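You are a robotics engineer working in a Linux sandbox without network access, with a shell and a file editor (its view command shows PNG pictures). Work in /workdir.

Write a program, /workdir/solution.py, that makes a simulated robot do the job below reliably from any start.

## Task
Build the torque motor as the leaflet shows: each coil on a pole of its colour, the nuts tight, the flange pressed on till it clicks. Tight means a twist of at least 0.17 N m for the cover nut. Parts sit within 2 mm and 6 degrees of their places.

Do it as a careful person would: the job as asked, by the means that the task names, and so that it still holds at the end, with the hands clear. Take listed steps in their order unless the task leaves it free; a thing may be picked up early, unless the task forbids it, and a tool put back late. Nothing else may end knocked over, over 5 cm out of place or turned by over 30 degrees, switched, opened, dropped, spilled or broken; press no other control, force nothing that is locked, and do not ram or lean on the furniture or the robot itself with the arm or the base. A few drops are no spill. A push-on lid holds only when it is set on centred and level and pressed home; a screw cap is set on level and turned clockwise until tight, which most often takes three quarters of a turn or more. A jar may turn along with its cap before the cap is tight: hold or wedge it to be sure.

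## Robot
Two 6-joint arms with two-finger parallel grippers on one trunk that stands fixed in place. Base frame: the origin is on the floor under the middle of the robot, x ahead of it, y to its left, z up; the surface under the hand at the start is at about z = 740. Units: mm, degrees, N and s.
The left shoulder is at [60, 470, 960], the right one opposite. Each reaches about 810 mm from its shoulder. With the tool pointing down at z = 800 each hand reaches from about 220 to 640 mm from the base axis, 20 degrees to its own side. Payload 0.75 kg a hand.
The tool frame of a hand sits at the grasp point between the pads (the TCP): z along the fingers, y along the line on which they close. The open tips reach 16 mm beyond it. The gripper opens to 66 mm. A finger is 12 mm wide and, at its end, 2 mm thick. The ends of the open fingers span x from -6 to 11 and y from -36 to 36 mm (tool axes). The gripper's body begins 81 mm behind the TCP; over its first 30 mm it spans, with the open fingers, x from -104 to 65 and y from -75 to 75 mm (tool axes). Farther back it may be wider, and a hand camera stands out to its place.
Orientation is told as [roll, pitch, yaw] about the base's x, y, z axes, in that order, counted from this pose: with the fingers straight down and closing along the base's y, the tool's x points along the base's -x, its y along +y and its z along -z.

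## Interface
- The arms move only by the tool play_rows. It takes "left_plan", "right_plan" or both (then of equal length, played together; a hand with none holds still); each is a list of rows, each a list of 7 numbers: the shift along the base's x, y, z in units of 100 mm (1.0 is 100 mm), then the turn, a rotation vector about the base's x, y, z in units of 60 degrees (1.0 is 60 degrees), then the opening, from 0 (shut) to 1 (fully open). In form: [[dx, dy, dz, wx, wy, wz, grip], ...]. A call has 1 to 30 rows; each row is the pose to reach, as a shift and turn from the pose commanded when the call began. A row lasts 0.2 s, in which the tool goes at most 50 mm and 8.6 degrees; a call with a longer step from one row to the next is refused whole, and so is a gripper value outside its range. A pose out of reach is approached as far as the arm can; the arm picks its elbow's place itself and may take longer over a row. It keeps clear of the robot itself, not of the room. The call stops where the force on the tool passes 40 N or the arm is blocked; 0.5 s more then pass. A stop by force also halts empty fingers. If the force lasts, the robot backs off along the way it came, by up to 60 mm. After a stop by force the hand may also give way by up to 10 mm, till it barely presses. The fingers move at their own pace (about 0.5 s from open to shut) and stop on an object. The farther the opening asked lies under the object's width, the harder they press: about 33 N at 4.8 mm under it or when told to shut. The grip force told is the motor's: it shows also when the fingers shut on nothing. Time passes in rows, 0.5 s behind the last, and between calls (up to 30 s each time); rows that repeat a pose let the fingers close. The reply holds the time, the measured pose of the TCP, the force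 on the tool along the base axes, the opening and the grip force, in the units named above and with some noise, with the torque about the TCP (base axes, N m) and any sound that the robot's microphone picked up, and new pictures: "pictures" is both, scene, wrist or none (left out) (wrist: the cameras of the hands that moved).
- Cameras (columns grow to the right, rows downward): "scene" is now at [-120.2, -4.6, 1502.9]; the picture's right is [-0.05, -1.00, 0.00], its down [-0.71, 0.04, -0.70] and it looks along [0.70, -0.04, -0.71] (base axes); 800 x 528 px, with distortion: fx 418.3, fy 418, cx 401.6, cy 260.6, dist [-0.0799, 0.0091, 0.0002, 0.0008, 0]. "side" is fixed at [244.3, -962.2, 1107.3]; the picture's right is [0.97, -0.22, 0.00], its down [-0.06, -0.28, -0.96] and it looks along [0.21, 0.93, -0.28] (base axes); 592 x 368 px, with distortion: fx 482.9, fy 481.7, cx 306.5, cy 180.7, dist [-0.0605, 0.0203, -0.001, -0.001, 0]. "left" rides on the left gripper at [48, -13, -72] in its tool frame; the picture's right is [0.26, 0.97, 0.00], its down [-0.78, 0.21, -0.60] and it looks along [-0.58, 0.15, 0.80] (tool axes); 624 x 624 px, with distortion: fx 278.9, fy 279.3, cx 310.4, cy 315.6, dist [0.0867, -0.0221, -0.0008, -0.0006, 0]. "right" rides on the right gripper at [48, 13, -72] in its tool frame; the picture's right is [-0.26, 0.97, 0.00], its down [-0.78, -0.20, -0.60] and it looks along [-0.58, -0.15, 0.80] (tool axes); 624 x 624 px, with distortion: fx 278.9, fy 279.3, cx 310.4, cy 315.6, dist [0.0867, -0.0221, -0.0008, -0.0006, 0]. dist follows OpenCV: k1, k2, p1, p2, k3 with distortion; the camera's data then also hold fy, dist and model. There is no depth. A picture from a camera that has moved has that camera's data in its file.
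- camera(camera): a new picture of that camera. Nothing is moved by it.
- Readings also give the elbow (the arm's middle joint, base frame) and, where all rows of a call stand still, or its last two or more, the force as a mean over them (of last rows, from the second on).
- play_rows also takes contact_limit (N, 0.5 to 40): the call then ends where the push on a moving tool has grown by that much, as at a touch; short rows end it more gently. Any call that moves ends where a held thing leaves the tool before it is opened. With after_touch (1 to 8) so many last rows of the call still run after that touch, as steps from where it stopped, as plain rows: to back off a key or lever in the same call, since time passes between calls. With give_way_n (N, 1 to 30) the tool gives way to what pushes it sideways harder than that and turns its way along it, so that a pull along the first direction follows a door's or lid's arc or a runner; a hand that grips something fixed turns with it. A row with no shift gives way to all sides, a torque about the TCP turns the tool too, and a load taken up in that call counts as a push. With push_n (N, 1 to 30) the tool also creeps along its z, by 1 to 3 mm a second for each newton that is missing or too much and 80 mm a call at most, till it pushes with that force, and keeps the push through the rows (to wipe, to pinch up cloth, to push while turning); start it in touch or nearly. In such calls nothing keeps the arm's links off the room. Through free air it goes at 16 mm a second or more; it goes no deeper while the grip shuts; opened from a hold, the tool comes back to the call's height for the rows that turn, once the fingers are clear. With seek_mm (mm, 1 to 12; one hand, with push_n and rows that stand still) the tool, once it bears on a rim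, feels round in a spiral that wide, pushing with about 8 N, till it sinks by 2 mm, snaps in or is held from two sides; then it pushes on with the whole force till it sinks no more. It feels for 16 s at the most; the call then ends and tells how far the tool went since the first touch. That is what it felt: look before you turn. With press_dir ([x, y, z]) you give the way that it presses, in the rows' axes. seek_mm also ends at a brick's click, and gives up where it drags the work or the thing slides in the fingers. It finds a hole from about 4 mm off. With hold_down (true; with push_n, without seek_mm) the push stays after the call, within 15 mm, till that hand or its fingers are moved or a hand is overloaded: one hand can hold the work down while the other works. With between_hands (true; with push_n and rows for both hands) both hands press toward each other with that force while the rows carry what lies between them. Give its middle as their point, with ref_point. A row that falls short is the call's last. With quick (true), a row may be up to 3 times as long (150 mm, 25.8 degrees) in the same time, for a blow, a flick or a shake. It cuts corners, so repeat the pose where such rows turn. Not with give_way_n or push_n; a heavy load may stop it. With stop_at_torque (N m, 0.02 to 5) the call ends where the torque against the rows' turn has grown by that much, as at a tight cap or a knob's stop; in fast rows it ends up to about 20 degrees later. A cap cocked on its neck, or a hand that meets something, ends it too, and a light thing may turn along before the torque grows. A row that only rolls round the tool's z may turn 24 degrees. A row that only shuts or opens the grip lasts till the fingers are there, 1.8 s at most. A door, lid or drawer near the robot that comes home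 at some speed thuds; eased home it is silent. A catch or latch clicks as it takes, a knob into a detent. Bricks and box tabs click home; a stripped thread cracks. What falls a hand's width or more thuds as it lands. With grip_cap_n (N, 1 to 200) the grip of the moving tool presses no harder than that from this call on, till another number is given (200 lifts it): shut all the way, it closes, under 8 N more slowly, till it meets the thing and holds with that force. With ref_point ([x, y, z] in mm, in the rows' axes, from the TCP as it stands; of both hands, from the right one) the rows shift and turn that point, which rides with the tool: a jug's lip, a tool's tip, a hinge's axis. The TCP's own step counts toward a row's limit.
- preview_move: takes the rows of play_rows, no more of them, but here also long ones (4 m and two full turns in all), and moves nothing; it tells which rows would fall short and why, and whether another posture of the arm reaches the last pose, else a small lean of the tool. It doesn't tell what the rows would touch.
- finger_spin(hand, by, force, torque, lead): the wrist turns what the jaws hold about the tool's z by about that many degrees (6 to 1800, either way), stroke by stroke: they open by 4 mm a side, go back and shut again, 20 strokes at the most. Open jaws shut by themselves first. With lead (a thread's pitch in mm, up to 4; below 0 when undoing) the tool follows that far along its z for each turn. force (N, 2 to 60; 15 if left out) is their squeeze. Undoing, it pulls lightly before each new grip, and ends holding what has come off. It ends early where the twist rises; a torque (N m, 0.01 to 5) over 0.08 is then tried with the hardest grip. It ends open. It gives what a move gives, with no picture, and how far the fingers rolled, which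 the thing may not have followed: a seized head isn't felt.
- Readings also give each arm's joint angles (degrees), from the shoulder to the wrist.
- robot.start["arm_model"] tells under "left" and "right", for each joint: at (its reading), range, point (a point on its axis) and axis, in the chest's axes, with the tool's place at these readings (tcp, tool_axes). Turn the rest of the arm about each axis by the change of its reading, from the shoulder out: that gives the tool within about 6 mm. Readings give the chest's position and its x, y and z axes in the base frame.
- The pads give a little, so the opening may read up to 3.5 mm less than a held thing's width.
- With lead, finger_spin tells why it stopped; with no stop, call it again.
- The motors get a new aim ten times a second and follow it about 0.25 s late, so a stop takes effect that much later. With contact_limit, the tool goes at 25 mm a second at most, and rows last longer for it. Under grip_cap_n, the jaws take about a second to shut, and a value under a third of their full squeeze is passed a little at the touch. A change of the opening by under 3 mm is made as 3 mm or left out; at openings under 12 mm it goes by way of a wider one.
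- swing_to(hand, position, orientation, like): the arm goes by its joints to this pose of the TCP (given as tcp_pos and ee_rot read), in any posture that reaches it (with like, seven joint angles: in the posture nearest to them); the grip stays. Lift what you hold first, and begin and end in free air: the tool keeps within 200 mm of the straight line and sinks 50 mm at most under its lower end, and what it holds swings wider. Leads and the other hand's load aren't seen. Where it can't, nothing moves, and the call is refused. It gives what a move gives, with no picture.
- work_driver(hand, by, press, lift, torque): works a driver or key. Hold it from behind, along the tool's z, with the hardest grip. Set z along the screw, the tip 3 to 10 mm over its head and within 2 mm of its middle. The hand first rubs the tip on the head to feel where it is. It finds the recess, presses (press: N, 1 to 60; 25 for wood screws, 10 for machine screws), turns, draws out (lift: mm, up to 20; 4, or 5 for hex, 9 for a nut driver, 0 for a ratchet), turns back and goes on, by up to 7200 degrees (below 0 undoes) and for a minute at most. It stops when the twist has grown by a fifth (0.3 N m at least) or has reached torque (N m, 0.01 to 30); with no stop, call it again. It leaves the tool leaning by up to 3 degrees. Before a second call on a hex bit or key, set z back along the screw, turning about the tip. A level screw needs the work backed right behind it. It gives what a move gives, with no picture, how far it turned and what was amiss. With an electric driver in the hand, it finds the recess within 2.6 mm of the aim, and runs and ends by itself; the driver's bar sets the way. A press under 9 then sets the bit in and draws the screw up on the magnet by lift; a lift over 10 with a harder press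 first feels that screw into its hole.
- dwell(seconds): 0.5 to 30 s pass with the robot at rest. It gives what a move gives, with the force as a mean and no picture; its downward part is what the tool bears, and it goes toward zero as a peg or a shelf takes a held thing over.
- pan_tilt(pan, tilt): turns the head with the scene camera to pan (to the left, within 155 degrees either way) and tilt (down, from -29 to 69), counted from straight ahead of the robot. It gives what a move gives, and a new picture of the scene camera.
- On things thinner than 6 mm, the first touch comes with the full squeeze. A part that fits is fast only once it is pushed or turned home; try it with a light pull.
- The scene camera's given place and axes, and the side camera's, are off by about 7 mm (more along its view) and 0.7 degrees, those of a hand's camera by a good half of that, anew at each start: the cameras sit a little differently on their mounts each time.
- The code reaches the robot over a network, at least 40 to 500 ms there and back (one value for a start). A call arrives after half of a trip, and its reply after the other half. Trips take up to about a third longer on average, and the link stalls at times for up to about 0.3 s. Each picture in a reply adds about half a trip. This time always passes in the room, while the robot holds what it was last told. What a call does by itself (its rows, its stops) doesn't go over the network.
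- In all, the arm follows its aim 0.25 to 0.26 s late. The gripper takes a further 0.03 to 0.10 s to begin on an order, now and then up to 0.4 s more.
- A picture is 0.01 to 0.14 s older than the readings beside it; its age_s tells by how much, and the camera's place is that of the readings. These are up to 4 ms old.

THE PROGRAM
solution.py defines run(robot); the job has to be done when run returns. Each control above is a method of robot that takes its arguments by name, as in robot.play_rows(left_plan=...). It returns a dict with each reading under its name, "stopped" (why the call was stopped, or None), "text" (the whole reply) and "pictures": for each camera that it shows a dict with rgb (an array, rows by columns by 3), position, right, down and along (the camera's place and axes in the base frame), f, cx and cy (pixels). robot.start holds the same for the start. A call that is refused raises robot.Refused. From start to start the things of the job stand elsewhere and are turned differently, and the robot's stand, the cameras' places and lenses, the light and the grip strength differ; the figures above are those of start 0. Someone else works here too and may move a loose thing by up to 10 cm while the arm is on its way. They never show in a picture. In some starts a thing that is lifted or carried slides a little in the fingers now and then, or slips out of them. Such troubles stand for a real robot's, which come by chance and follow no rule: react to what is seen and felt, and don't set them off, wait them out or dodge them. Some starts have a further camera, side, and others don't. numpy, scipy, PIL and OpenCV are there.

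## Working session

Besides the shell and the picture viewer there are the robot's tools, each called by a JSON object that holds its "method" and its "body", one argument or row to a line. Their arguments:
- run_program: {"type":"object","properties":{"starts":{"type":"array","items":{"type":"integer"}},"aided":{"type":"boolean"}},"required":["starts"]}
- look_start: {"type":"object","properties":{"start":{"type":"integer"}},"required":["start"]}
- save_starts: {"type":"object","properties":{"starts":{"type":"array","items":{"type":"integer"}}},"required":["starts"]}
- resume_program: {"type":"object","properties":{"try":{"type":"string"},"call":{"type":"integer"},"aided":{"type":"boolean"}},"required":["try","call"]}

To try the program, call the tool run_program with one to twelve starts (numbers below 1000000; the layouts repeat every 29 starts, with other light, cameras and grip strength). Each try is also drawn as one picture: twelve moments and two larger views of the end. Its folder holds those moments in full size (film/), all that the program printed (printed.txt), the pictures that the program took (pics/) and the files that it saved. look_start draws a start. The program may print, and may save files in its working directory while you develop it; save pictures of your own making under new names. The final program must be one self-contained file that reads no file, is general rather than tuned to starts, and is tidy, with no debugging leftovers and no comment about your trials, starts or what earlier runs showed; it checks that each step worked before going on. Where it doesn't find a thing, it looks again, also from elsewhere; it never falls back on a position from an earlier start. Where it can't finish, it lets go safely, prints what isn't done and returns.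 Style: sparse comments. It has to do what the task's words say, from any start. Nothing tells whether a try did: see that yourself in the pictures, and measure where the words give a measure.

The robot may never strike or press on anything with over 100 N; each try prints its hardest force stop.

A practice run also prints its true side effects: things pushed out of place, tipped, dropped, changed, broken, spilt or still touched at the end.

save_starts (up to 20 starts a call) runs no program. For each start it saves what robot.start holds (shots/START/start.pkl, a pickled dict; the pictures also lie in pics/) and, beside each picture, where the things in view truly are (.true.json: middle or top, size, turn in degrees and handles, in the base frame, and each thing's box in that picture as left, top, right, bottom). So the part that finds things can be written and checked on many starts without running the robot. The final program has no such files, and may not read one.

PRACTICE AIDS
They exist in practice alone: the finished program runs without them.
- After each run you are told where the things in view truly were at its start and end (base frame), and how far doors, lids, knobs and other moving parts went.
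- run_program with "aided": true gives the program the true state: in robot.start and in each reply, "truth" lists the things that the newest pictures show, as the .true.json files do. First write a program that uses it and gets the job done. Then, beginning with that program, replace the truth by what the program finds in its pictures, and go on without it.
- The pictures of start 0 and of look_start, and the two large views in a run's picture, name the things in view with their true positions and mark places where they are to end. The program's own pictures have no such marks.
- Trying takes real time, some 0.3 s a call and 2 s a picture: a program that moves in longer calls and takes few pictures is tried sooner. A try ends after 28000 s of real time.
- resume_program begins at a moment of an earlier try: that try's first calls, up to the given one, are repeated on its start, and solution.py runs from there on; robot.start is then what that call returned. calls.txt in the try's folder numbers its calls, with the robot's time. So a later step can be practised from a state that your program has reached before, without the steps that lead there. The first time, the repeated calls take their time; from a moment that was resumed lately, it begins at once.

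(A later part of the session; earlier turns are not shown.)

```bash
cd /workdir; cat dev/src/30_hand.py dev/src/40_motor.py
```

```text
# ---------------------------------------------------------------- hand cameras

class Fingers:
    """The two fingers in tool axes; y counts outward from the pad."""
    LINES = np.array([[(8.84, 3.68, 13.19), (17.01, 20.84, -26.86)], [(4.09, 0.04, 16.58), (0.84, 0.12, 16.37)],
                      [(-2.79, 0.34, 13.03), (-24.72, 6.47, -47.27)]])
    WEDGE = np.array([(7.7, 0, 16.8), (-2, 0, 16.8), (7.9, 2.4, 16.8), (-2, 2.4, 16.8), (-27.3, 7.2, -54.3), (19.5, 5.7, -39),
                      (19.8, 26.7, -40.5), (-22, 26.7, -40.5)])
    KNUCKLE = np.array([(19.5, 5.7, -39), (19.8, 26.7, -40.5), (28.8, 5.7, -49), (26, 50, -47), (26, 90, -70), (-30, 90, -75),
                        (-18.6, 7.4, -59), (-27.3, 7.2, -54.3), (-25, 10, -85), (19.7, 28, -59.5)])

    def __init__(self, opening):
        self.opening = opening

    def both(self, P):
        return [(P + [0, self.opening / 2, 0]) * [1, sign, 1] for sign in (-1, 1)]

    def points(self, eye):
        P, T = [], []
        for sign, lines in zip((-1, 1), self.both(self.LINES)):
            for (a, b), n, way in zip(lines, (24, 6, 24), (-1, 1, 1)):
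                P.append(np.linspace(a, b, n))
                T.append(np.tile((b - a) / norm(b - a) * sign * way, (n, 1)))
        return np.vstack(P), np.vstack(T)

    def blank(self, picture):
        """Takes the fingers out of a picture whose pose is given in tool axes."""
        for corners in self.both(self.WEDGE) + self.both(self.KNUCKLE):
            pairs = np.array(list(itertools.combinations(corners, 2)))
            picture.blank(np.linspace(pairs[:, 0], pairs[:, 1], 12).reshape(-1, 3))

    def hull(self):
        """Points on the fingers and on the gripper's body."""
        edges = [np.linspace(self.WEDGE[a], self.WEDGE[b], 12) for a, b in ((0, 5), (1, 4), (2, 6), (3, 7))]
        faces = [(edges[a] + edges[b]) / 2 for a, b in ((0, 1), (2, 3))]
        body = [(x, y, -81) for x in (-30, 0, 30) for y in np.linspace(-75, 75, 9)]
        body += [(x, y, -81) for x in (-104, -70, 48, 65) for y in (-22, 0, 22)]
        return np.vstack(self.both(np.vstack(edges + faces)) + [body])


def find_mount(data, side, opening):
    """The hand camera's pose in tool axes, measured on the fingers' outline, and how well that fitted."""
    s = 1 if side == 'left' else -1
    picture, fingers = Picture(data), Fingers(opening)
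    picture.R = Rotation.from_matrix([[0.256 * s, -0.7758, -0.5767], [0.9667, 0.2055 * s, 0.1528 * s],
                                      [0, -0.5966, 0.8025]]).as_matrix()
    picture.t = np.array([48.3, -12.8 * s, -72.5])
    P, T = fingers.points(picture.t)
    normals, shifts = picture.outline(P, T)[1], grid(*[span(12, 1)] * 3)
    shade = np.minimum(cv2.GaussianBlur(picture.lab[..., 0], (0, 0), 1.5), 45)
    contrast = np.concatenate([(sample(shade, uv - 3 * normals) - sample(shade, uv + 3 * normals)).mean(1)
                               for uv in (picture.project(P + part[:, None]) for part in np.split(shifts, 25))])
    fit = Fit(picture, fingers, EYE, shifts[contrast.argmax()], [3, 3, 3, 0.25, 0.25, 0.25], pivot=picture.t)
    return fit.R.T @ picture.R, (picture.t - fit.t) @ fit.R, fit.support


GRIP_POINT = np.array([2.5, 0.0, 11.0])


def gripping(point, R):
    return point - R @ GRIP_POINT, R


def clearance(P, solids):
    """The least distance from points to upright cylinders."""
    x, y, r, z0, z1 = np.reshape(solids, (-1, 5)).T
    out, over = np.hypot(P[:, :1] - x, P[:, 1:2] - y) - r, P[:, 2:] - z1
    return (np.hypot(np.maximum(out, 0), np.maximum(over, 0)) + np.minimum(np.maximum(out, over), 0)).min(initial=99)


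class Hand(Arm):
    """An arm with its camera and the part that it holds, whose pose (R, t) is kept in tool axes."""

    def __init__(self, link, side):
        super().__init__(link, side)
        self.mount = self.kind = self.held = self.origin = None
        self.measure_mount(link.reading['pictures'][side])

    def measure_mount(self, data):
        R, t, support = find_mount(data, self.side, self.opening)
        if self.mount is None or support > self.mount_support:
            self.mount, self.mount_support = (R, t), support

    def look(self):
        self.play([], pictures='wrist')
        picture = Picture(self.link.reading['pictures'][self.side])
        picture.R, picture.t = self.mount
        Fingers(self.opening).blank(picture)
        picture.R, picture.t = self.R @ self.mount[0], self.P + self.R @ self.mount[1]
        picture.hand, picture.q, picture.tool = self, self.q, (self.P, self.R)
        return picture

    def efforts(self, point, opening, solids, lean, headings, rise, load=0.0, back=np.inf):
        """For each heading, how awkward it is to grip at `point` and to lift by `rise`; inf where it can't be done."""
        hull, costs = Fingers(opening).hull(), np.full(len(headings), np.inf)
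        solids = np.array([s for s in solids if np.hypot(*(point[:2] - s[:2])) < 170 + s[2]])
        for i, heading in enumerate(headings):
            swing = abs(wrap(heading - self.outward(point)))
            if swing > rad(126):
                continue
            P, R = gripping(point, attitude(heading, lean))
            stretch = max(self.stretch(P, R), self.stretch(P + rise * UP, R))
            if 215 < stretch < MOST_STRETCH and self.shoulder_room(P, R) > 1.2:
                body = hull @ R.T + P
                # The leaflet leans away from the line `back`.
                room = min(clearance(body, solids), (back + 0.45 * (body[:, 2] - TABLE) - body[:, 0]).min())
                if room > 0.5:
                    spare = MOST_STRAIN - self.strain(P, R, load)
                    costs[i] = (abs(deg(lean)) / 6 + max(0, stretch - 565) / 6 + 4 * max(0, 1.4 - spare) + 25 * max(0, 0.4 - spare)
                                + 3 * max(0, 5 - self.shoulder_room(P, R)) + 25 / min(room, 10) + swing)
        return costs

    def reaches(self, point, R):
        """Whether it gets there from above without straightening or winding up its wrist."""
        postures = (self.inverse(*self.above(gripping(point, R), rise)) for rise in (0, 45))
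        return all(q is not None and q[4] > rad(12) and abs(q[3]) < rad(110) and abs(q[5]) < rad(165) for q in postures)

    def above(self, pose, rise):
        return self.raised(*pose, pose[0][2] + rise), pose[1]

    def foot(self):
        return self.P + self.R @ self.held[1]

    def carrying(self, point, R):
        """The pose near the attitude R in which the held part stands upright with its foot at `point`."""
        R = righting(R @ self.held[0][:, 2]) @ R
        return point - R @ self.held[1], R

    def measure_held(self, picture):
        """Measures how the part sits between the fingers, and takes it out of the picture."""
        kind, R, t = self.kind, self.R @ self.held[0], self.foot()
        if not self.holds():
            raise Trouble(f'the {kind.name} is lost')
        shifts = grid(span(9, 1), [0], span(9, 1)) @ self.R.T
        t = t + shifts[search(picture, kind.shape, R, t, shifts).argmax()]
        fit = Fit(picture, kind.shape, R, t, [1.5, 0.7, 1.5, 1.5, 3, 0.01], axes=self.R, pivot=UP * kind.grip)
        if fit.support < 0.4:
            raise Trouble(f'the {kind.name} does not sit well in the fingers')
        tilt = rotvec(fit.R @ R.T)
        doubt = rad(1.2 if kind.radius < 20 else 0.3)
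        self.held = self.R.T @ turn(tilt * max(0, 1 - doubt / (norm(tilt) + 1e-9))) @ R, (fit.t - self.P) @ self.R
        for r, bottom, top in kind.opaque:
            picture.blank(fit.t + np.vstack([circle(r + 1, bottom, 48), circle(r + 1, top, 48)]) @ fit.R.T)
        return fit

    def holds(self):
        return self.kind is not None and abs(self.opening - self.kind.width + 1) < 3.5

    def let_go(self):
        opening = max(self.opening + 6, 35)
        self.play([self.order(self.q)] if self.aim else [])
        self.kind, self.held, self.load = None, None, 0.0
        self.play([], opening)


# ---------------------------------------------------------------- the motor and the arms' calibration

def stator_body():
    body = rings((82, 0, 16), (9, 16, 44), (6, 44, 65.5))
    for pole in POLES:
        body += rings((8, 16, 41), at=pole)
    for stud in STUDS:
        body += rings((5.5, 16, 56), (3, 56, 73), at=stud)
    return body


def stator_outline(poles):
    solids = rings((9, 16, 43.7), (6, 43.7, 64.9))
    circles = rings((81.8, 15.95), (81.8, 2), (9, 43.7), (6, 64.9))
    for pole in POLES if poles else ():
        solids += rings((7.95, 16, 40.5), at=pole)
        circles += rings((19.55, 16), (7.95, 40.5), at=pole)
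    for stud in STUDS:
        solids += rings((5.4, 16, 55.5), (3, 55.5, 72), at=stud)
        circles += rings((5.4, 55.5), (2, 73.1), at=stud)
    return solids, circles


class Calibration:
    """Finds each arm's encoder offsets, and the stator's places (x, y, yaw), from what the hand cameras saw."""

    def __init__(self, hands):
        self.hands, self.sightings, self.places = hands, [], []

    def add(self, picture, fit, of_stator):
        spread = np.linalg.inv(fit.information + 1e-6 * np.eye(6)) * 4 + np.diag(np.r_[[0.7] * 3, rad([0.15] * 3)] ** 2)
        rows = list(range(6)) if of_stator else [2, 3, 4]
        weights = np.linalg.cholesky(np.linalg.inv(spread[np.ix_(rows, rows)])).T @ np.eye(6)[rows]
        P, R = picture.tool
        self.sightings.append((picture.hand, picture.q, R.T @ fit.R, (fit.t - P) @ R, weights,
                               len(self.places) - 1 if of_stator else None))

    def solve(self):
        for _ in range(3):
            x = np.concatenate([hand.offsets for hand in self.hands] + self.places)
            prior = np.r_[np.full(12, 1 / rad(1.6)), np.zeros(len(x) - 12)]
            A, b = [np.diag(prior + 1e-4)], [-prior * x]
            for hand, q, R_seen, t_seen, weights, index in self.sightings:
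                P, R, J = hand.true(q)
                place = np.zeros(3) if index is None else self.places[index]
                tilt = righting((R @ R_seen)[:, 2]).T if index is None else R @ R_seen @ turn(-UP * place[2])
                miss = weights @ np.r_[P + R @ t_seen - on_table(place), rotvec(tilt)]
                D, first = np.zeros((6, len(x))), 6 * self.hands.index(hand)
                D[:, first:first + 6] = np.vstack([J[:3] + np.cross(J[3:].T, R @ t_seen).T, J[3:]])
                if index is not None:
                    D[[0, 1, 5], 12 + 3 * index + np.arange(3)] = -1
                trust = 1 / np.sqrt(1 + miss @ miss / 30)
                A.append(trust * weights @ D)
                b.append(-trust * miss)
            x = x + np.linalg.lstsq(np.vstack(A), np.concatenate(b), rcond=None)[0]
            for k, hand in enumerate(self.hands):
                hand.offsets = x[6 * k:6 * k + 6]
            self.places = list(x[12:].reshape(-1, 3))
        for hand in self.hands:
            hand.update()


class Motor:
    """The stator, where it stands, and the parts that sit on it as (kind, foot in its own axes)."""

    def __init__(self, calibration):
        self.calibration, self.fitted = calibration, []
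        self.votes = np.zeros((len(POLES), len(COLOURS)))

    @property
    def t(self):
        return on_table(self.calibration.places[-1])

    @property
    def yaw(self):
        return self.calibration.places[-1][2]

    def at(self, point):
        return self.t + turn(UP * self.yaw) @ point

    def solids(self, but=None):
        own = stator_body() + [solid for kind, foot in self.fitted if foot is not but for solid in kind.solids(foot)]
        return [(*self.at([x, y, 0])[:2], r, TABLE + z0, TABLE + z1) for x, y, r, z0, z1 in own]

    def has(self, kind):
        return sum(k is kind for k, _ in self.fitted)

    def shape(self, masks=(), but=None):
        """The edges that show well on the motor as far as it is built."""
        (solids, circles), masks = stator_outline(poles=not self.has(ROTOR)), rings((81.8, 0, 16)) + list(masks)
        showing = [COVER, NUT] if self.has(COVER) else [ROTOR] if self.has(ROTOR) else COILS + [BEARING]
        for kind, foot in self.fitted:
            if foot is not but:
                masks += [(*foot[:2], r - 0.6, foot[2] + z0, foot[2] + z1 - 1) for r, z0, z1 in kind.opaque]
            if foot is not but and kind in showing:
                solids += [(*foot[:2], r, foot[2] + z0, foot[2] + z1) for _, _, r, z0, z1 in kind.shape.solids]
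                circles += [(*foot[:2], r, foot[2] + z) for _, _, r, z in kind.shape.circles]
        return Shape(solids, circles, 3, masks)

    def find(self, picture, near, reach, cell=1.5):
        """The best fit of the motor within `reach` of a place, or None; its outline repeats every third of a turn."""
        shape, shifts, fits = self.shape(), grid(span(6, 3), span(6, 3), [0]), []
        yaws = rad(np.arange(-60, 60, 4)) + (self.yaw if self.calibration.places else 0)
        for t in round_things(picture, 16, (81.8,), near, reach + 90, cell, 3):
            base = Fit(picture, Shape((), rings((81.8, 16), (81.8, 2)), 3, rings((81.8, 0, 16))), EYE, t, [6, 6, 6, 2, 2, 0.01],
                       reaches=(6, 4, 3))
            guesses = []
            for R in (base.R @ turn(UP * yaw) for yaw in yaws):
                scores = search(picture, shape, R, base.t, shifts, blur=2)
                guesses.append((scores.max(), R, base.t + shifts[scores.argmax()]))
            fits += [Fit(picture, shape, R, t, [4, 4, 4, 2, 2, 2], reaches=(8, 6, 4, 3, 2, 2))
                     for _, R, t in sorted(guesses, key=lambda g: -g[0])[:5]]
        fit = max(fits, key=lambda fit: fit.support * fit.in_view, default=None)
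        return fit if fit and fit.support > (0.4 if self.has(COVER) else 0.48) else None

    def sight(self, picture, masks=()):
        """The motor's fit close to its known place, which holds unless the picture clearly tells otherwise."""
        shape, R, t = self.shape(masks), turn(UP * self.yaw), self.t
        known = Fit(picture, shape, R, t, [0.7, 0.7, 0.7, 0.25, 0.25, 0.4], pivot=UP * 40)
        for shifts, blur in ((grid(span(6, 2), span(6, 2), span(4, 2)), 2), (grid(*[span(2, 1)] * 3), 0)):
            t = t + shifts[search(picture, shape, R, t, shifts, blur).argmax()]
        found = Fit(picture, shape, R, t, [1.5, 1.5, 1.5, 0.5, 0.5, 0.7], pivot=UP * 40)
        fit = found if found.count > 100 and found.support > known.support else known
        if fit.count > 60 and fit.support < 0.3:
            raise Trouble('the motor is not where it was')
        return fit

    def note(self, picture, fit, leeway):
        """Learns from a fit; if it is off by more than `leeway`, the motor has moved."""
        if not self.calibration.places or norm((fit.t - self.t)[:2]) + 60 * abs(wrap(bearing_of(fit.R[:, 0]) - self.yaw)) > leeway:
            self.calibration.places.append(np.r_[fit.t[:2], bearing_of(fit.R[:, 0])])
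        self.calibration.add(picture, fit, True)
        self.calibration.solve()

    def read_colours(self, picture, fit):
        for votes, pole in zip(self.votes, POLES):
            P = pole + circle(16.5, 16.2)
            P = P[~hidden(P, (picture.t - fit.t) @ fit.R, self.shape().masks)]
            colour = picture.colour(fit.t + P @ fit.R.T)
            votes += [colour in shades for shades in COLOURS.values()]

    def free_seats(self, kind):
        if kind in COILS:
            seats = [pole for pole, votes in zip(POLES, self.votes) if COILS[votes.argmax()] is kind]
        else:
            seats = STUDS if kind is NUT else [CENTRE]
        return [seat for seat in seats if not any(k is kind and norm((foot - seat)[:2]) < 5 for k, foot in self.fitted)]
```

```bash
cd /workdir; cat dev/src/50_plan.py
```

```text
# ---------------------------------------------------------------- which hand does what, and how it leans

LEANS = rad([0, 8, 16, 22, 28, 34, 40, 45, 50])
HEADINGS = rad(np.arange(0, 360, 10))
HAND_OVER = 12.0


@dataclass
class Move:
    """One hand takes a part with the attitude `take` and brings it with the attitude `give` to a seat or a spot."""
    cost: float
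    hand: Hand
    part: Part
    take: np.ndarray
    give: np.ndarray
    seat: np.ndarray = None
    spot: np.ndarray = None


class Planner:
    """Finds the easiest way to bring a part of one kind to one of its seats."""

    def __init__(self, work, kind, to_come=()):
        self.work, self.kind, self.motor = work, kind, work.motor
        self.solids, self.known = self.motor.solids() + list(to_come), {}

    def costs(self, hand, lean, t, shift=0.0, but=None):
        """Per heading, the effort of gripping the part with its foot at t."""
        kind, key = self.kind, (hand.side, lean, *t, shift, but)
            on_motor = t[2] > TABLE
            solids = self.solids + [s for p in self.work.loose if p is not but for s in p.kind.solids(p.t, 2)]
            opening = min(kind.width + (5 if on_motor else 12), FULL_OPEN)
            rise = TABLE + kind.gates[0] + 8 - t[2] if on_motor else kind.height + 25 - kind.grip
            back = np.inf if on_motor else max(t[0] + kind.radius + 15, self.motor.t[0] + 95 - 0.15 * abs(t - self.motor.t)[1])
            self.known[key] = hand.efforts(t + kind.grip * UP, opening, solids, lean, HEADINGS + shift, rise, kind.weight, back)

    def pair(self, hand, lean, part, t, yaw=None):
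        """The cheapest move of a part to t, turned to `yaw` (in thirds of a turn) if that is given; or None."""
        shift = 0.0 if yaw is None else yaw - part.yaw
        takes = self.costs(hand, lean, part.t, but=part)
        if not np.isfinite(takes).any():
            return None
        gives = self.costs(hand, lean, t, shift, but=part if t[2] == TABLE else None)
        total = takes[:, None] + gives
        if yaw is not None:
            k = np.arange(len(HEADINGS))
            total = np.where((k[:, None] - k) % 12 == 0, total, np.inf)
        while np.isfinite(total).any():
            i, j = np.unravel_index(total.argmin(), total.shape)
            take, give = attitude(HEADINGS[i], lean), attitude(HEADINGS[j] + shift, lean)
            if not hand.reaches(part.t + self.kind.grip * UP, take):
                total[i] = takes[i] = np.inf
            elif not hand.reaches(t + self.kind.grip * UP, give):
                total[:, j] = gives[j] = np.inf
            else:
                return Move(total[i, j] + (hand is not self.work.busy), hand, part, take, give)
        return None

    def ease(self, part):
        """The least effort with which a part can be taken."""
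        return min(self.costs(hand, lean, part.t, but=part).min() for hand in self.work.hands for lean in LEANS)

    def release(self, seat):
        return self.motor.at(seat + (self.kind.seat + self.kind.slide) * UP)

    def grips(self):
        """The ways to hold a part on a free seat as (effort, hand, lean, seat), easiest first."""
        grips = [(self.costs(hand, lean, self.release(seat)).min(), hand, lean, seat)
                 for hand, lean, seat in itertools.product(self.work.hands, LEANS, self.motor.free_seats(self.kind))]
        grips = sorted((grip for grip in grips if np.isfinite(grip[0])), key=lambda grip: grip[0])
        if not grips:
            raise Trouble(f'no hand reaches the seat of the {self.kind.name}')
        hardest = max((grip[3] for grip in grips), key=lambda seat: min(g[0] for g in grips if g[3] is seat))
        return [grip for grip in grips if grip[3] is hardest or self.kind is not NUT]

    def direct(self, part, grips):
        moves = []
        for _, hand, lean, seat in grips:
            move = self.pair(hand, lean, part, self.release(seat), self.motor.yaw if self.kind is COVER else None)
            if move:
                move.seat = seat
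                moves.append(move)
        return min(moves, key=lambda move: move.cost, default=None)

    def spots(self, part, hands):
        """Free places on the table, the roomiest and handiest first."""
        edge = self.work.table_edge
        others = [s for p in self.work.loose if p is not part for s in p.kind.solids(p.t)] + self.motor.solids()[:1]
        options = []
        for x, y in grid(*[np.arange(a, b, 12) for a, b in zip(edge.min(0), edge.max(0))]):
            t = on_table((x, y))
            room = clearance(t[None], others) - self.kind.radius
            if room > 14 and cv2.pointPolygonTest(edge, (x, y), True) > 0.7 * self.kind.radius:
                far = [norm((t - hand.shoulder)[:2]) for hand in hands]
                options.append((300 / min(room, 45) + sum(max(0, d - 520) / 12 + max(0, 330 - d) / 6 for d in far), t))
        spots = []
        for _, t in sorted(options, key=lambda o: o[0]):
            spots += [t] if all(norm(t - spot) > 30 for spot in spots) else []
        return spots

    def relay(self, part, grips):
        """The cheapest move of a part to a spot from where it can be brought to its seat."""
        takers, moves = grips[:5], []
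        for hand in self.work.hands:
            leans = [lean for lean in LEANS if np.isfinite(self.costs(hand, lean, part.t, but=part)).any()][:3]
            for t in self.spots(part, (hand, takers[0][1]))[:10] if leans else ():
                move = min(filter(None, (self.pair(hand, lean, part, t) for lean in leans)), key=lambda m: m.cost, default=None)
                after = move and self.direct(Part(part.kind, t, part.yaw + heading_of(move.give) - heading_of(move.take)), takers)
                if after:
                    move.spot, move.cost = t, 0.4 * move.cost + after.cost + HAND_OVER
                    moves.append(move)
        return min(moves, key=lambda move: move.cost, default=None)

    def best(self, parts, relay):
        """`relay` tells whether the part is set down on the way: 'never', 'always' or 'if easier'."""
        grips = self.grips()
        moves = [] if relay == 'always' else list(filter(None, (self.direct(part, grips) for part in parts)))
        if not moves or relay != 'never' and min(move.cost for move in moves) > 2 * grips[0][0] + HAND_OVER + 3:
            moves += filter(None, (self.relay(part, grips) for part in parts))
        if not moves:
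            raise Trouble(f'no way was found to bring the {self.kind.name} to its seat')
        return min(moves, key=lambda move: move.cost)


def widest_stroke(hands, point, solids):
    """The hand, lean and run of headings that turn a nut at `point` farthest with the least effort."""
    options = []
    for hand, lean in itertools.product(hands, LEANS):
        headings = hand.outward(point) + rad(np.arange(120, -121, -4))
        costs = hand.efforts(point, NUT.width + 10, solids, lean, headings, 8)
        fine = [cost < deg(lean) / 6 + 14 and hand.reaches(point, attitude(h, lean)) for cost, h in zip(costs, headings)]
        runs = [list(run) for good, run in itertools.groupby(range(len(fine)), fine.__getitem__) if good]
        run = max(runs, key=len, default=[])
        if len(run) > 4:
            options.append((400 / len(run) + costs[run].mean(), hand, lean, headings[run]))
    if not options:
        raise Trouble('no hand can turn a nut')
    return min(options, key=lambda o: o[0])[1:]
```

```bash
cd /workdir; cat dev/src/60_work.py
```

```text
# ---------------------------------------------------------------- finding things

FLOOR = TABLE + 135


class Bench:
    """The two hands and what they know of the motor and the loose parts."""

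    def __init__(self, robot):
        self.link = Link(robot)
        self.hands = self.link.arms = [Hand(self.link, side) for side in ('left', 'right')]
        self.calibration = Calibration(self.hands)
        self.motor = Motor(self.calibration)
        self.loose, self.table_edge = [], None
        self.busy = None

    def lookout(self, hand, y=470):
        hand.travel(np.array([330, y * np.sign(hand.shoulder[1]), TABLE + 230]), attitude(0, rad(12)), FLOOR, opening=FULL_OPEN)

    def use(self, hand):
        if self.busy not in (None, hand):
            self.lookout(self.busy)
        self.busy = hand

    def nearest_hand(self, place):
        return min(self.hands, key=lambda hand: norm(hand.shoulder - place))

    def view(self, hand, target, distance, swing=0.0, least=0.0):
        """A picture of a place from about `distance`, or None if this hand can't get there."""
        for lean in LEANS[LEANS >= least]:
            R = attitude(hand.outward(target) + swing, lean)
            P = target - R @ [-20, 0, distance]
            P = P + R[:, 2] * max(0, TABLE + 122 - P[2]) / R[2, 2]
            if 230 < hand.stretch(P, R) < 585 and hand.inverse(P, R) is not None:
                self.use(hand)
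                hand.travel(P, R, FLOOR, opening=FULL_OPEN)
                return hand.look()
        return None

    def observe(self, picture, middle, reach):
        for part in scan(picture, middle, reach):
            known = any(other.kind is part.kind and norm(other.t - part.t) < 14 for other in self.loose)
            near = norm((part.t - self.nearest_hand(part.t).shoulder)[:2]) < 780
            if near and not known and norm(part.t - self.motor.t) > 75 + part.kind.radius:
                self.loose = [other for other in self.loose if not overlap(part, other)] + [part]

    def spot_motor(self):
        for pan, tilt in ((0, 45), (-20, 50), (20, 50)):
            picture = Picture(self.link.call('pan_tilt', pan=pan, tilt=tilt)['pictures']['scene'])
            fit = self.motor.find(picture, [520, 0], 380, cell=2.5)
            if fit:
                return fit.t
        raise Trouble('the stator was not found')

    def study_motor(self, hand, near):
        """Looks at the stator from several sides, which also calibrates the arm."""
        seen = 0
        for distance, swing, least in ((170, 0, 0), (130, 0.9, 0), (130, -0.9, 0), (130, 0, 0.45), (200, 0.4, 0.2)):
            picture = self.view(hand, on_table(near) + 30 * UP, distance, swing, least)
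            fit = picture and self.motor.find(picture, near, 110)
            if fit:
                self.motor.note(picture, fit, 15 if seen else 45)
                self.motor.read_colours(picture, fit)
                near, seen = self.motor.t, seen + 1
        if seen < 2:
            raise Trouble(f'the {hand.side} hand did not see the stator')

    def prepare(self):
        for hand in self.hands:
            self.lookout(hand)
            hand.look()
            hand.measure_mount(self.link.reading['pictures'][hand.side])
        near = self.spot_motor()
        hands = sorted(self.hands, key=lambda hand: norm(hand.shoulder - near))
        for hand in hands:
            self.study_motor(hand, near)
            near = self.motor.t
        if any(len(self.motor.free_seats(kind)) != 2 for kind in COILS):
            raise Trouble('the colours of the poles were not made out')
        for hand, y in itertools.product(hands[::-1], (60, 260, 470)):
            self.use(hand)
            self.lookout(hand, y)
            self.observe(hand.look(), hand.P + [140, 0, 0], 300)
        things = [part.t + circle(part.kind.radius, 0) for part in self.loose] + [self.motor.t + circle(82, 0)]
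        self.table_edge = cv2.convexHull(np.vstack(things)[:, :2].astype(np.float32))[:, 0]

    def of_kind(self, kind):
        return [part for part in self.loose if part.kind is kind]

    def look_for(self, kind, places):
        """Looks at these places in turn until one more part of this kind turns up."""
        had = len(self.of_kind(kind))
        for place, swing in places:
            picture = self.view(self.nearest_hand(place), on_table(place), 220, swing)
            if picture:
                self.observe(picture, place, 250)
            if len(self.of_kind(kind)) > had:
                return

    def hunt(self, kind):
        places = [on_table(xy) for y in (200, 0, 400, -200, -400, 580) for xy in ((570, y), (380, y))]
        self.look_for(kind, [(place, swing) for swing in (0.0, 0.8) for place in places])
        if not self.of_kind(kind):
            raise Trouble(f'no {kind.name} was found')

    def read_holes(self, hand, place):
        for distance, swing in ((130, 0.0), (130, 0.7), (130, -0.7), (170, 0.3)):
            picture = self.view(hand, place, distance, swing)
            yaw = picture and cover_yaw(picture, locate(picture, COVER, place, 8))
            if yaw is not None:
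                return yaw
        raise Trouble("the cover's holes were not made out")

    def measure(self, picture, kind, foot):
        """The fit of a part that should sit on the motor with its foot at `foot`; its `off` tells how far it is from there."""
        motor = self.motor.sight(picture, [(*foot[:2], r + 1, foot[2] + z0, foot[2] + z1) for r, z0, z1 in kind.opaque])
        masks = [(x - foot[0], y - foot[1], r, z0 - foot[2], z1 - foot[2]) for x, y, r, z0, z1 in self.motor.shape(but=foot).masks]
        shape = Shape(kind.shape.solids, kind.shape.circles, kind.shape.spacing, kind.shape.masks + masks)
        t, shifts = motor.t + motor.R @ foot, grid([0], [0], np.arange(-7, 26, 0.5))
        t = t + shifts[search(picture, shape, motor.R, t, shifts).argmax()]
        fit = Fit(picture, shape, motor.R, t, [0.5, 0.5, 2, 1.5, 1.5, 0.01], reaches=(3, 2, 2))
        fit.off, fit.tilt, fit.motor = (fit.t - motor.t) @ motor.R - foot, slant(motor.R.T @ fit.R[:, 2]), motor
        return fit


# ---------------------------------------------------------------- sliding a part on

class Insertion:
    """Slides the held part down onto its seat, as one picture shows the two, feeling for the hole where it stalls."""

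    def __init__(self, move, motor):
        hand = self.hand = move.hand
        self.kind, self.axes, self.origin = hand.kind, motor.R, motor.t + motor.R @ move.seat
        self.R, self.aside, self.bottom = move.give, np.zeros(3), hand.kind.seat + hand.kind.slide
        if self.kind is COVER:
            self.R = turn(UP * wrap(bearing_of(motor.R[:, 0]) - bearing_of((hand.R @ hand.held[0])[:, 0]), rad(120))) @ hand.R

    def place(self):
        return (self.hand.foot() - self.origin) @ self.axes

    def height(self):
        return self.place()[2]

    def pose(self, height):
        return self.hand.carrying(self.origin + self.axes @ (self.aside + UP * height), self.R)

    def press(self, depth, **move):
        self.hand.nudge(self.hand.held[1], depth, **move)

    def hover(self, gate, shift=CENTRE):
        """Lines the part up so that the shoulder alone takes it through the gate; the other joints then add no error."""
        hand = self.hand
        arc = hand.jacobian(hand.held[1])[:3, 1]
        P, R = self.pose(gate)
        hand.settle(P + shift + 2.5 * arc / arc[2], R, hand.held[1], spin=0.6 if self.kind is COVER else 3, along=arc)

    def feel(self, gate, depth):
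        """Drags the part over the rim in a zigzag, outward only, as the arm would press harder on its way in."""
        out = polar(1, self.hand.outward(self.origin))
        self.hover(gate, -2.2 * out)
        self.press(self.height() - gate + 3)
        for k, ahead in enumerate(np.linspace(-2.2, 2.6, 10)):
            if self.height() < gate - 2.5:
                break
            P, R = self.pose(self.height())
            side = (-1) ** k * np.cross(UP, out)
            shift = self.origin + self.axes @ self.aside + ahead * out + 3.2 * side - self.hand.foot()
            spin = rotvec(R @ self.hand.R.T)[2] + rad(1.5) * (1, -1, 0)[k % 3] if self.kind is COVER else 0
            self.press(depth, shift=side * (shift @ side) + out * max(shift @ out, 0), spin=spin)

    def move_to(self, height, speed):
        with suppress(Overload):
            self.hand.go(*self.pose(height), speed=speed, learn=False)

    def enter(self, gate):
        if self.height() > gate + 10:
            self.move_to(gate + 4, 6)
        self.hover(gate)
        for depth in (4, 7):
            if self.height() > gate - 2.5:
                self.press(self.height() - gate + depth)
        for depth in (4, 7):
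            if self.height() > gate - 2.5:
                self.feel(gate, depth)
        return self.height() < gate - 2.5

    def sink(self):
        """Lowers the part as far as it goes readily; one that binds comes free when it is let go."""
        stalls, out = 0, polar(1, self.hand.outward(self.origin))
        while self.height() > self.bottom + 1.2 and stalls < (2 if self.kind.slide else 4):
            before = self.height()
            self.aside = self.place() * FLAT * (0.3 if self.kind is ROTOR else 0.7)
            if before > self.bottom + 3:
                self.move_to(max(before - 7, self.bottom + 0.5), 4)
            if before - self.height() < 1:
                stalls += 1
                self.press(2 + 2 * stalls, shift=(stalls > 1) * (-1) ** stalls * (2.5 * np.cross(UP, out) + 0.5 * out))

    def run(self):
        if all(self.enter(gate) for gate in self.kind.gates):
            self.sink()
            return True
        self.move_to(self.kind.gates[0] + 9, 8)
        return False


# ---------------------------------------------------------------- screwing a nut down

class Screwing:
    """Turns a nut about its stud by swinging the hand to and fro between the given headings."""
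    OPENING = NUT.width + 10
    TORQUE = 0.22

    def __init__(self, hand, lean, headings, foot):
        self.hand, self.lean, self.middle, self.half = hand, lean, headings.mean(), np.ptp(headings) / 2
        self.point = foot + NUT.grip * UP

    def pose(self, swing):
        return gripping(self.point, attitude(self.middle + swing, self.lean))

    def swing(self):
        return wrap(heading_of(self.hand.R) - self.middle)

    def swing_to(self, swing, **options):
        steps = np.linspace(self.swing(), swing, 2 + int(abs(swing - self.swing()) / rad(7.5)))[1:]
        with suppress(Overload):
            self.hand.follow(self.hand.line([self.pose(step) for step in steps], 25), learn=False, **options)

    def centre(self):
        fit = refine(self.hand.look(), NUT.shape, self.point - NUT.grip * UP, grid(*[span(4, 1)] * 3))
        if fit.support < 0.5:
            raise Trouble('the nut is not between the fingers')
        self.point = fit.t + NUT.grip * UP

    def stroke(self, reach, look, **options):
        """Grips and turns; returns the turns made and whether the nut resisted with the full torque."""
        hand = self.hand
        self.swing_to(reach, opening=self.OPENING)
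        if look:
            self.centre()
        hand.settle(*self.pose(reach), GRIP_POINT, side=1.5, height=2, tilt=2, spin=6, tries=4)
        start = self.swing()
        try:
            self.swing_to(-reach, opening=0, **options)
            resisted = -hand.torque @ hand.R[:, 2] > 0.1 + 0.15 * np.cos(self.lean)
        except Stopped as stop:
            resisted = 'torque' in str(stop)
        return (start - self.swing()) / (2 * np.pi), resisted

    def run(self, foot):
        """Follows the nut's height in `foot`. The last strokes are short, since a slipping grip walks off the nut."""
        P, R = self.pose(0)
        self.hand.go(P + 15 * UP, R, opening=self.OPENING)
        self.hand.go(P, R, speed=8)
        tight, rolled = 0, 0.0
        for count in range(160):
            if foot[2] > NUT_TIGHT + 0.3 + self.half / np.pi:
                turns, _ = self.stroke(self.half, count % 3 == 0)
            else:
                turns, resisted = self.stroke(min(self.half, rad(22)), count % 3 == 0, stop_at_torque=self.TORQUE)
                tight += resisted
            drop = min(turns * NUT_PITCH, foot[2] - NUT_TIGHT)
            foot[2] -= drop
            self.point = self.point - drop * UP
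            rolled += turns
            if tight == 3 or rolled > 8:
                break
        return tight == 3


# ---------------------------------------------------------------- the work

ORDER = [coil for coil in COILS for _ in range(2)] + [BEARING, ROTOR, COVER, NUT, NUT, NUT, FLANGE]
ATTEMPTS = 6


class Work(Bench):
    done = 0

    def approach(self, move):
        """Brings the hand over the part and measures it; returns the picture and the fit, or None if it is gone."""
        hand, part, kind = move.hand, move.part, move.part.kind
        self.use(hand)
        over = gripping(part.t + UP * (kind.height + 25), move.take)
        hand.travel(*over, FLOOR, opening=FULL_OPEN)
        picture = hand.look()
        fit = locate(picture, kind, part.t, 16)
        if not looks_like(picture, kind, fit, 0.45) or abs(fit.t[2] - TABLE) > 7:
            self.loose.remove(part)
            self.look_for(kind, [(part.t, 0.0), (part.t, 0.8)])
            return None
        part.t = on_table(fit.t)
        self.observe(picture, part.t, 110)
        if kind is COVER:
            yaw = cover_yaw(picture, fit)
            if yaw is None:
                yaw = self.read_holes(hand, part.t)
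                hand.travel(*over, FLOOR)
            part.yaw = yaw
        return picture, fit

    def pick(self, move, picture, fit):
        hand, kind = move.hand, move.part.kind
        above, there = (gripping(fit.t + UP * z, move.take) for z in (kind.height + 12, kind.grip))
        hand.go(*above, opening=min(kind.width + 12, FULL_OPEN))
        hand.settle(*above, GRIP_POINT, side=1.5, height=4, tilt=1.5, tries=6)
        hand.go(*there, speed=8)
        if hand.settle(*there, GRIP_POINT, side=1.0, height=1.2, tilt=1.0, tries=8) > 3:
            raise Trouble(f'the fingers did not get around the {kind.name}')
        hand.play([], 0)
        if abs(hand.opening - kind.width + 1) > 3.5:
            raise Trouble(f'the fingers missed the {kind.name}')
        t = (fit.t - hand.P) @ hand.R
        hand.kind, hand.held, hand.load = kind, (hand.R.T @ turn(UP * move.part.yaw), t * [1, 0, 1]), kind.weight
        hand.origin = move.part.t, move.take
        self.loose.remove(move.part)
        hand.lift(25)
        self.calibration.add(picture, fit, False)
        self.calibration.solve()

    def put_down(self, hand, spot, R):
        hand.travel(*hand.carrying(spot + 18 * UP, R), FLOOR)
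        with suppress(Trouble):
            hand.measure_held(hand.look())
        if not hand.holds():
            raise Trouble(f'the {hand.kind.name} is lost')
        hand.go(*hand.carrying(spot + 6 * UP, R), speed=8)
        hand.go(*hand.carrying(spot, R), speed=6, learn=False)
        hand.nudge(hand.held[1], 5)
        self.loose.append(Part(hand.kind, on_table(hand.foot()), bearing_of((hand.R @ hand.held[0])[:, 0])))
        hand.let_go()
        hand.lift(35)

    def take(self, move, relay):
        """Picks the part up if it still lies as planned, and sets it down if that is the plan; returns the move made."""
        seen = self.approach(move)
        better = seen and Planner(self, move.part.kind).best([move.part], relay)
        if seen and (better.hand is not move.hand or norm(rotvec(better.take @ move.take.T)) > rad(15)):
            seen = self.approach(better)
        if seen is None:
            return None
        self.pick(better, *seen)
        if better.spot is not None:
            self.put_down(better.hand, better.spot, better.give)
        return better

    def fetch(self, kind):
        """Ends with a part of this kind in the hand that can bring it to its seat."""
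        relay = 'if easier'
        for _ in range(8):
            if not self.of_kind(kind):
                self.hunt(kind)
            move = self.take(Planner(self, kind).best(self.of_kind(kind), relay), relay)
            if move and move.spot is None:
                return move
            relay = 'never' if move else relay
        raise Trouble(f'the {kind.name} could not be taken')

    def clear_the_way(self):
        """Moves the parts that the cover and the nuts would put out of reach."""
        to_come = COVER.solids(self.motor.at(COVER.seat * UP))
        to_come += [solid for stud in STUDS for solid in NUT.solids(self.motor.at(stud + NUT_TIGHT * UP))]
        for _ in range(6):
            for part in self.of_kind(NUT) + self.of_kind(FLANGE):
                if Planner(self, part.kind, to_come).ease(part) > Planner(self, part.kind).ease(part) + 8:
                    self.take(Planner(self, part.kind).best([part], 'always'), 'always')
                    break
            else:
                return

    def insert(self, move):
        hand, kind = move.hand, move.part.kind

        def sight():
            picture = hand.look()
            hand.measure_held(picture)
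            return self.motor.sight(picture)

        top = max(solid[4] for solid in self.motor.solids()) - TABLE
        hand.travel(*hand.carrying(self.motor.at(move.seat + UP * (top + 16)), move.give), FLOOR)
        insertion = Insertion(move, sight())
        hand.go(*insertion.pose(kind.gates[0] + 8), speed=12)
        for _ in range(3):
            if Insertion(move, sight()).run():
                return
        raise Trouble(f'the {kind.name} did not go on')

    def press_down(self, move, fit, pushes):
        """Presses on a part with both fingertips, harder and harder, until it clicks."""
        hand, kind, R, clicks = move.hand, move.part.kind, move.give, self.link.clicks
        tip = np.array([3 if slant(-R[:, 2]) < 4 else 7.5, 0, 16.5])
        top = fit.t + kind.top[1] * UP
        self.use(hand)
        hand.travel(top + 25 * UP - R @ tip, R, FLOOR)
        hand.go(top + 8 * UP - R @ tip, R, opening=2 * kind.top[0])
        hand.settle(top + 4 * UP - R @ tip, R, tip, side=1, height=2, tries=6)
        q = hand.line([(top - R @ tip, R)], 25)[-1]
        with suppress(Overload):
            for push in pushes:
                if self.link.clicks == clicks:
                    hand.play([hand.order(q, SHOULDER, push)] * 2)
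        hand.lift(30)
        hand.play([], FULL_OPEN)

    def inspect(self, hand, kind, foot):
        """The fit of a part on or over its seat, seen from where the hand is or else from above."""
        place = self.motor.at(foot + kind.grip * UP)
        for swing in (None, 0.0, 0.6)[int(norm(hand.P - place) > 80):]:
            picture = hand.look() if swing is None else self.view(hand, place, 90, swing)
            fit = picture and self.measure(picture, kind, foot)
            if fit and looks_like(picture, kind, fit, 0.5):
                self.motor.note(picture, fit.motor, 2.5)
                return fit
        raise Trouble(f'the {kind.name} is not on its seat')

    def fit(self, kind):
        """Brings a part of this kind to a free seat; returns the move that did it."""
        move = self.fetch(kind)
        hand, foot = move.hand, move.seat + kind.seat * UP
        try:
            self.insert(move)
        except Trouble:
            dropped_on_seat = not hand.holds() and norm((hand.foot() - self.motor.at(foot))[:2]) < 6
            if not dropped_on_seat:
                raise
        hand.let_go()
        hand.lift(30)
        for push in (6, 12, 18, None):
            fit = self.inspect(hand, kind, foot)
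            if fit.off[2] < (3 if kind in (NUT, FLANGE) else 1.7) and fit.tilt < 5:
                self.motor.fitted.append((kind, foot + fit.off * FLAT * (kind is ROTOR)))
                return move
            if push:
                self.press_down(move, fit, (push / 2, push))
        raise Trouble(f'the {kind.name} does not go down')

    def tighten(self, foot):
        hand, lean, headings = widest_stroke(self.hands, self.motor.at(foot * FLAT + UP * (NUT_TIGHT + NUT.grip)),
                                             self.motor.solids(but=foot))
        self.use(hand)
        hand.travel(*gripping(self.motor.at(foot + UP * 40), attitude(headings.mean(), lean)), FLOOR, opening=FULL_OPEN)
        tight = Screwing(hand, lean, headings, self.measure(hand.look(), NUT, foot).t).run(foot)
        hand.play([], Screwing.OPENING)
        hand.lift(30)
        if not tight or self.inspect(hand, NUT, foot).off[2] > 1.7:
            raise Trouble('a nut did not get tight')

    def press_flange(self, move, foot, clicks):
        if self.link.clicks == clicks:
            self.press_down(move, self.inspect(move.hand, FLANGE, foot), (4, 10, 14, 17, 20, 23, 26, 30))
        self.inspect(move.hand, FLANGE, foot)
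        if self.link.clicks == clicks:
            raise Trouble('the flange did not click')

    def free_hand(self):
        """Puts back what the busy hand holds and lifts it clear."""
        hand = self.busy
        if hand.holds():
            with suppress(Trouble):
                hand.lift(30)
                self.put_down(hand, *hand.origin)
        hand.let_go()
        hand.lift(40)

    def recover(self):
        """Frees the hand, looks for what has got lost and measures the motor anew."""
        if self.busy:
            place = self.busy.P
            self.free_hand()
            if self.table_edge is not None:
                for kind in dict.fromkeys(ORDER):
                    if self.motor.has(kind) + len(self.of_kind(kind)) < ORDER.count(kind):
                        self.look_for(kind, [(place, 0.0), (place, 0.8)])
                self.calibration.places.append(self.calibration.places[-1].copy())
                self.study_motor(self.nearest_hand(self.motor.t), self.motor.t)

    def insist(self, step, *arguments):
        for attempt in range(ATTEMPTS):
            try:
                if attempt:
                    self.recover()
                return step(*arguments)
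            except Trouble:
                if attempt == ATTEMPTS - 1:
                    raise

    def add(self, kind):
        if kind is COVER:
            self.insist(self.clear_the_way)
        clicks = self.link.clicks
        move = self.insist(self.fit, kind)
        foot = self.motor.fitted[-1][1]
        if kind is NUT:
            self.insist(self.tighten, foot)
        if kind is FLANGE:
            self.insist(self.press_flange, move, foot, clicks)

    def build(self):
        try:
            if self.table_edge is None:
                self.insist(self.prepare)
            for kind in ORDER[self.done:]:
                self.add(kind)
                self.done += 1
        except Trouble as trouble:
            print(f'Gave up because {trouble}. Not done:', ', '.join(kind.name for kind in ORDER[self.done:]))
            if self.busy:
                with suppress(Trouble):
                    self.free_hand()
        with suppress(Trouble):
            self.use(None)


def run(robot):
    Work(robot).build()
```

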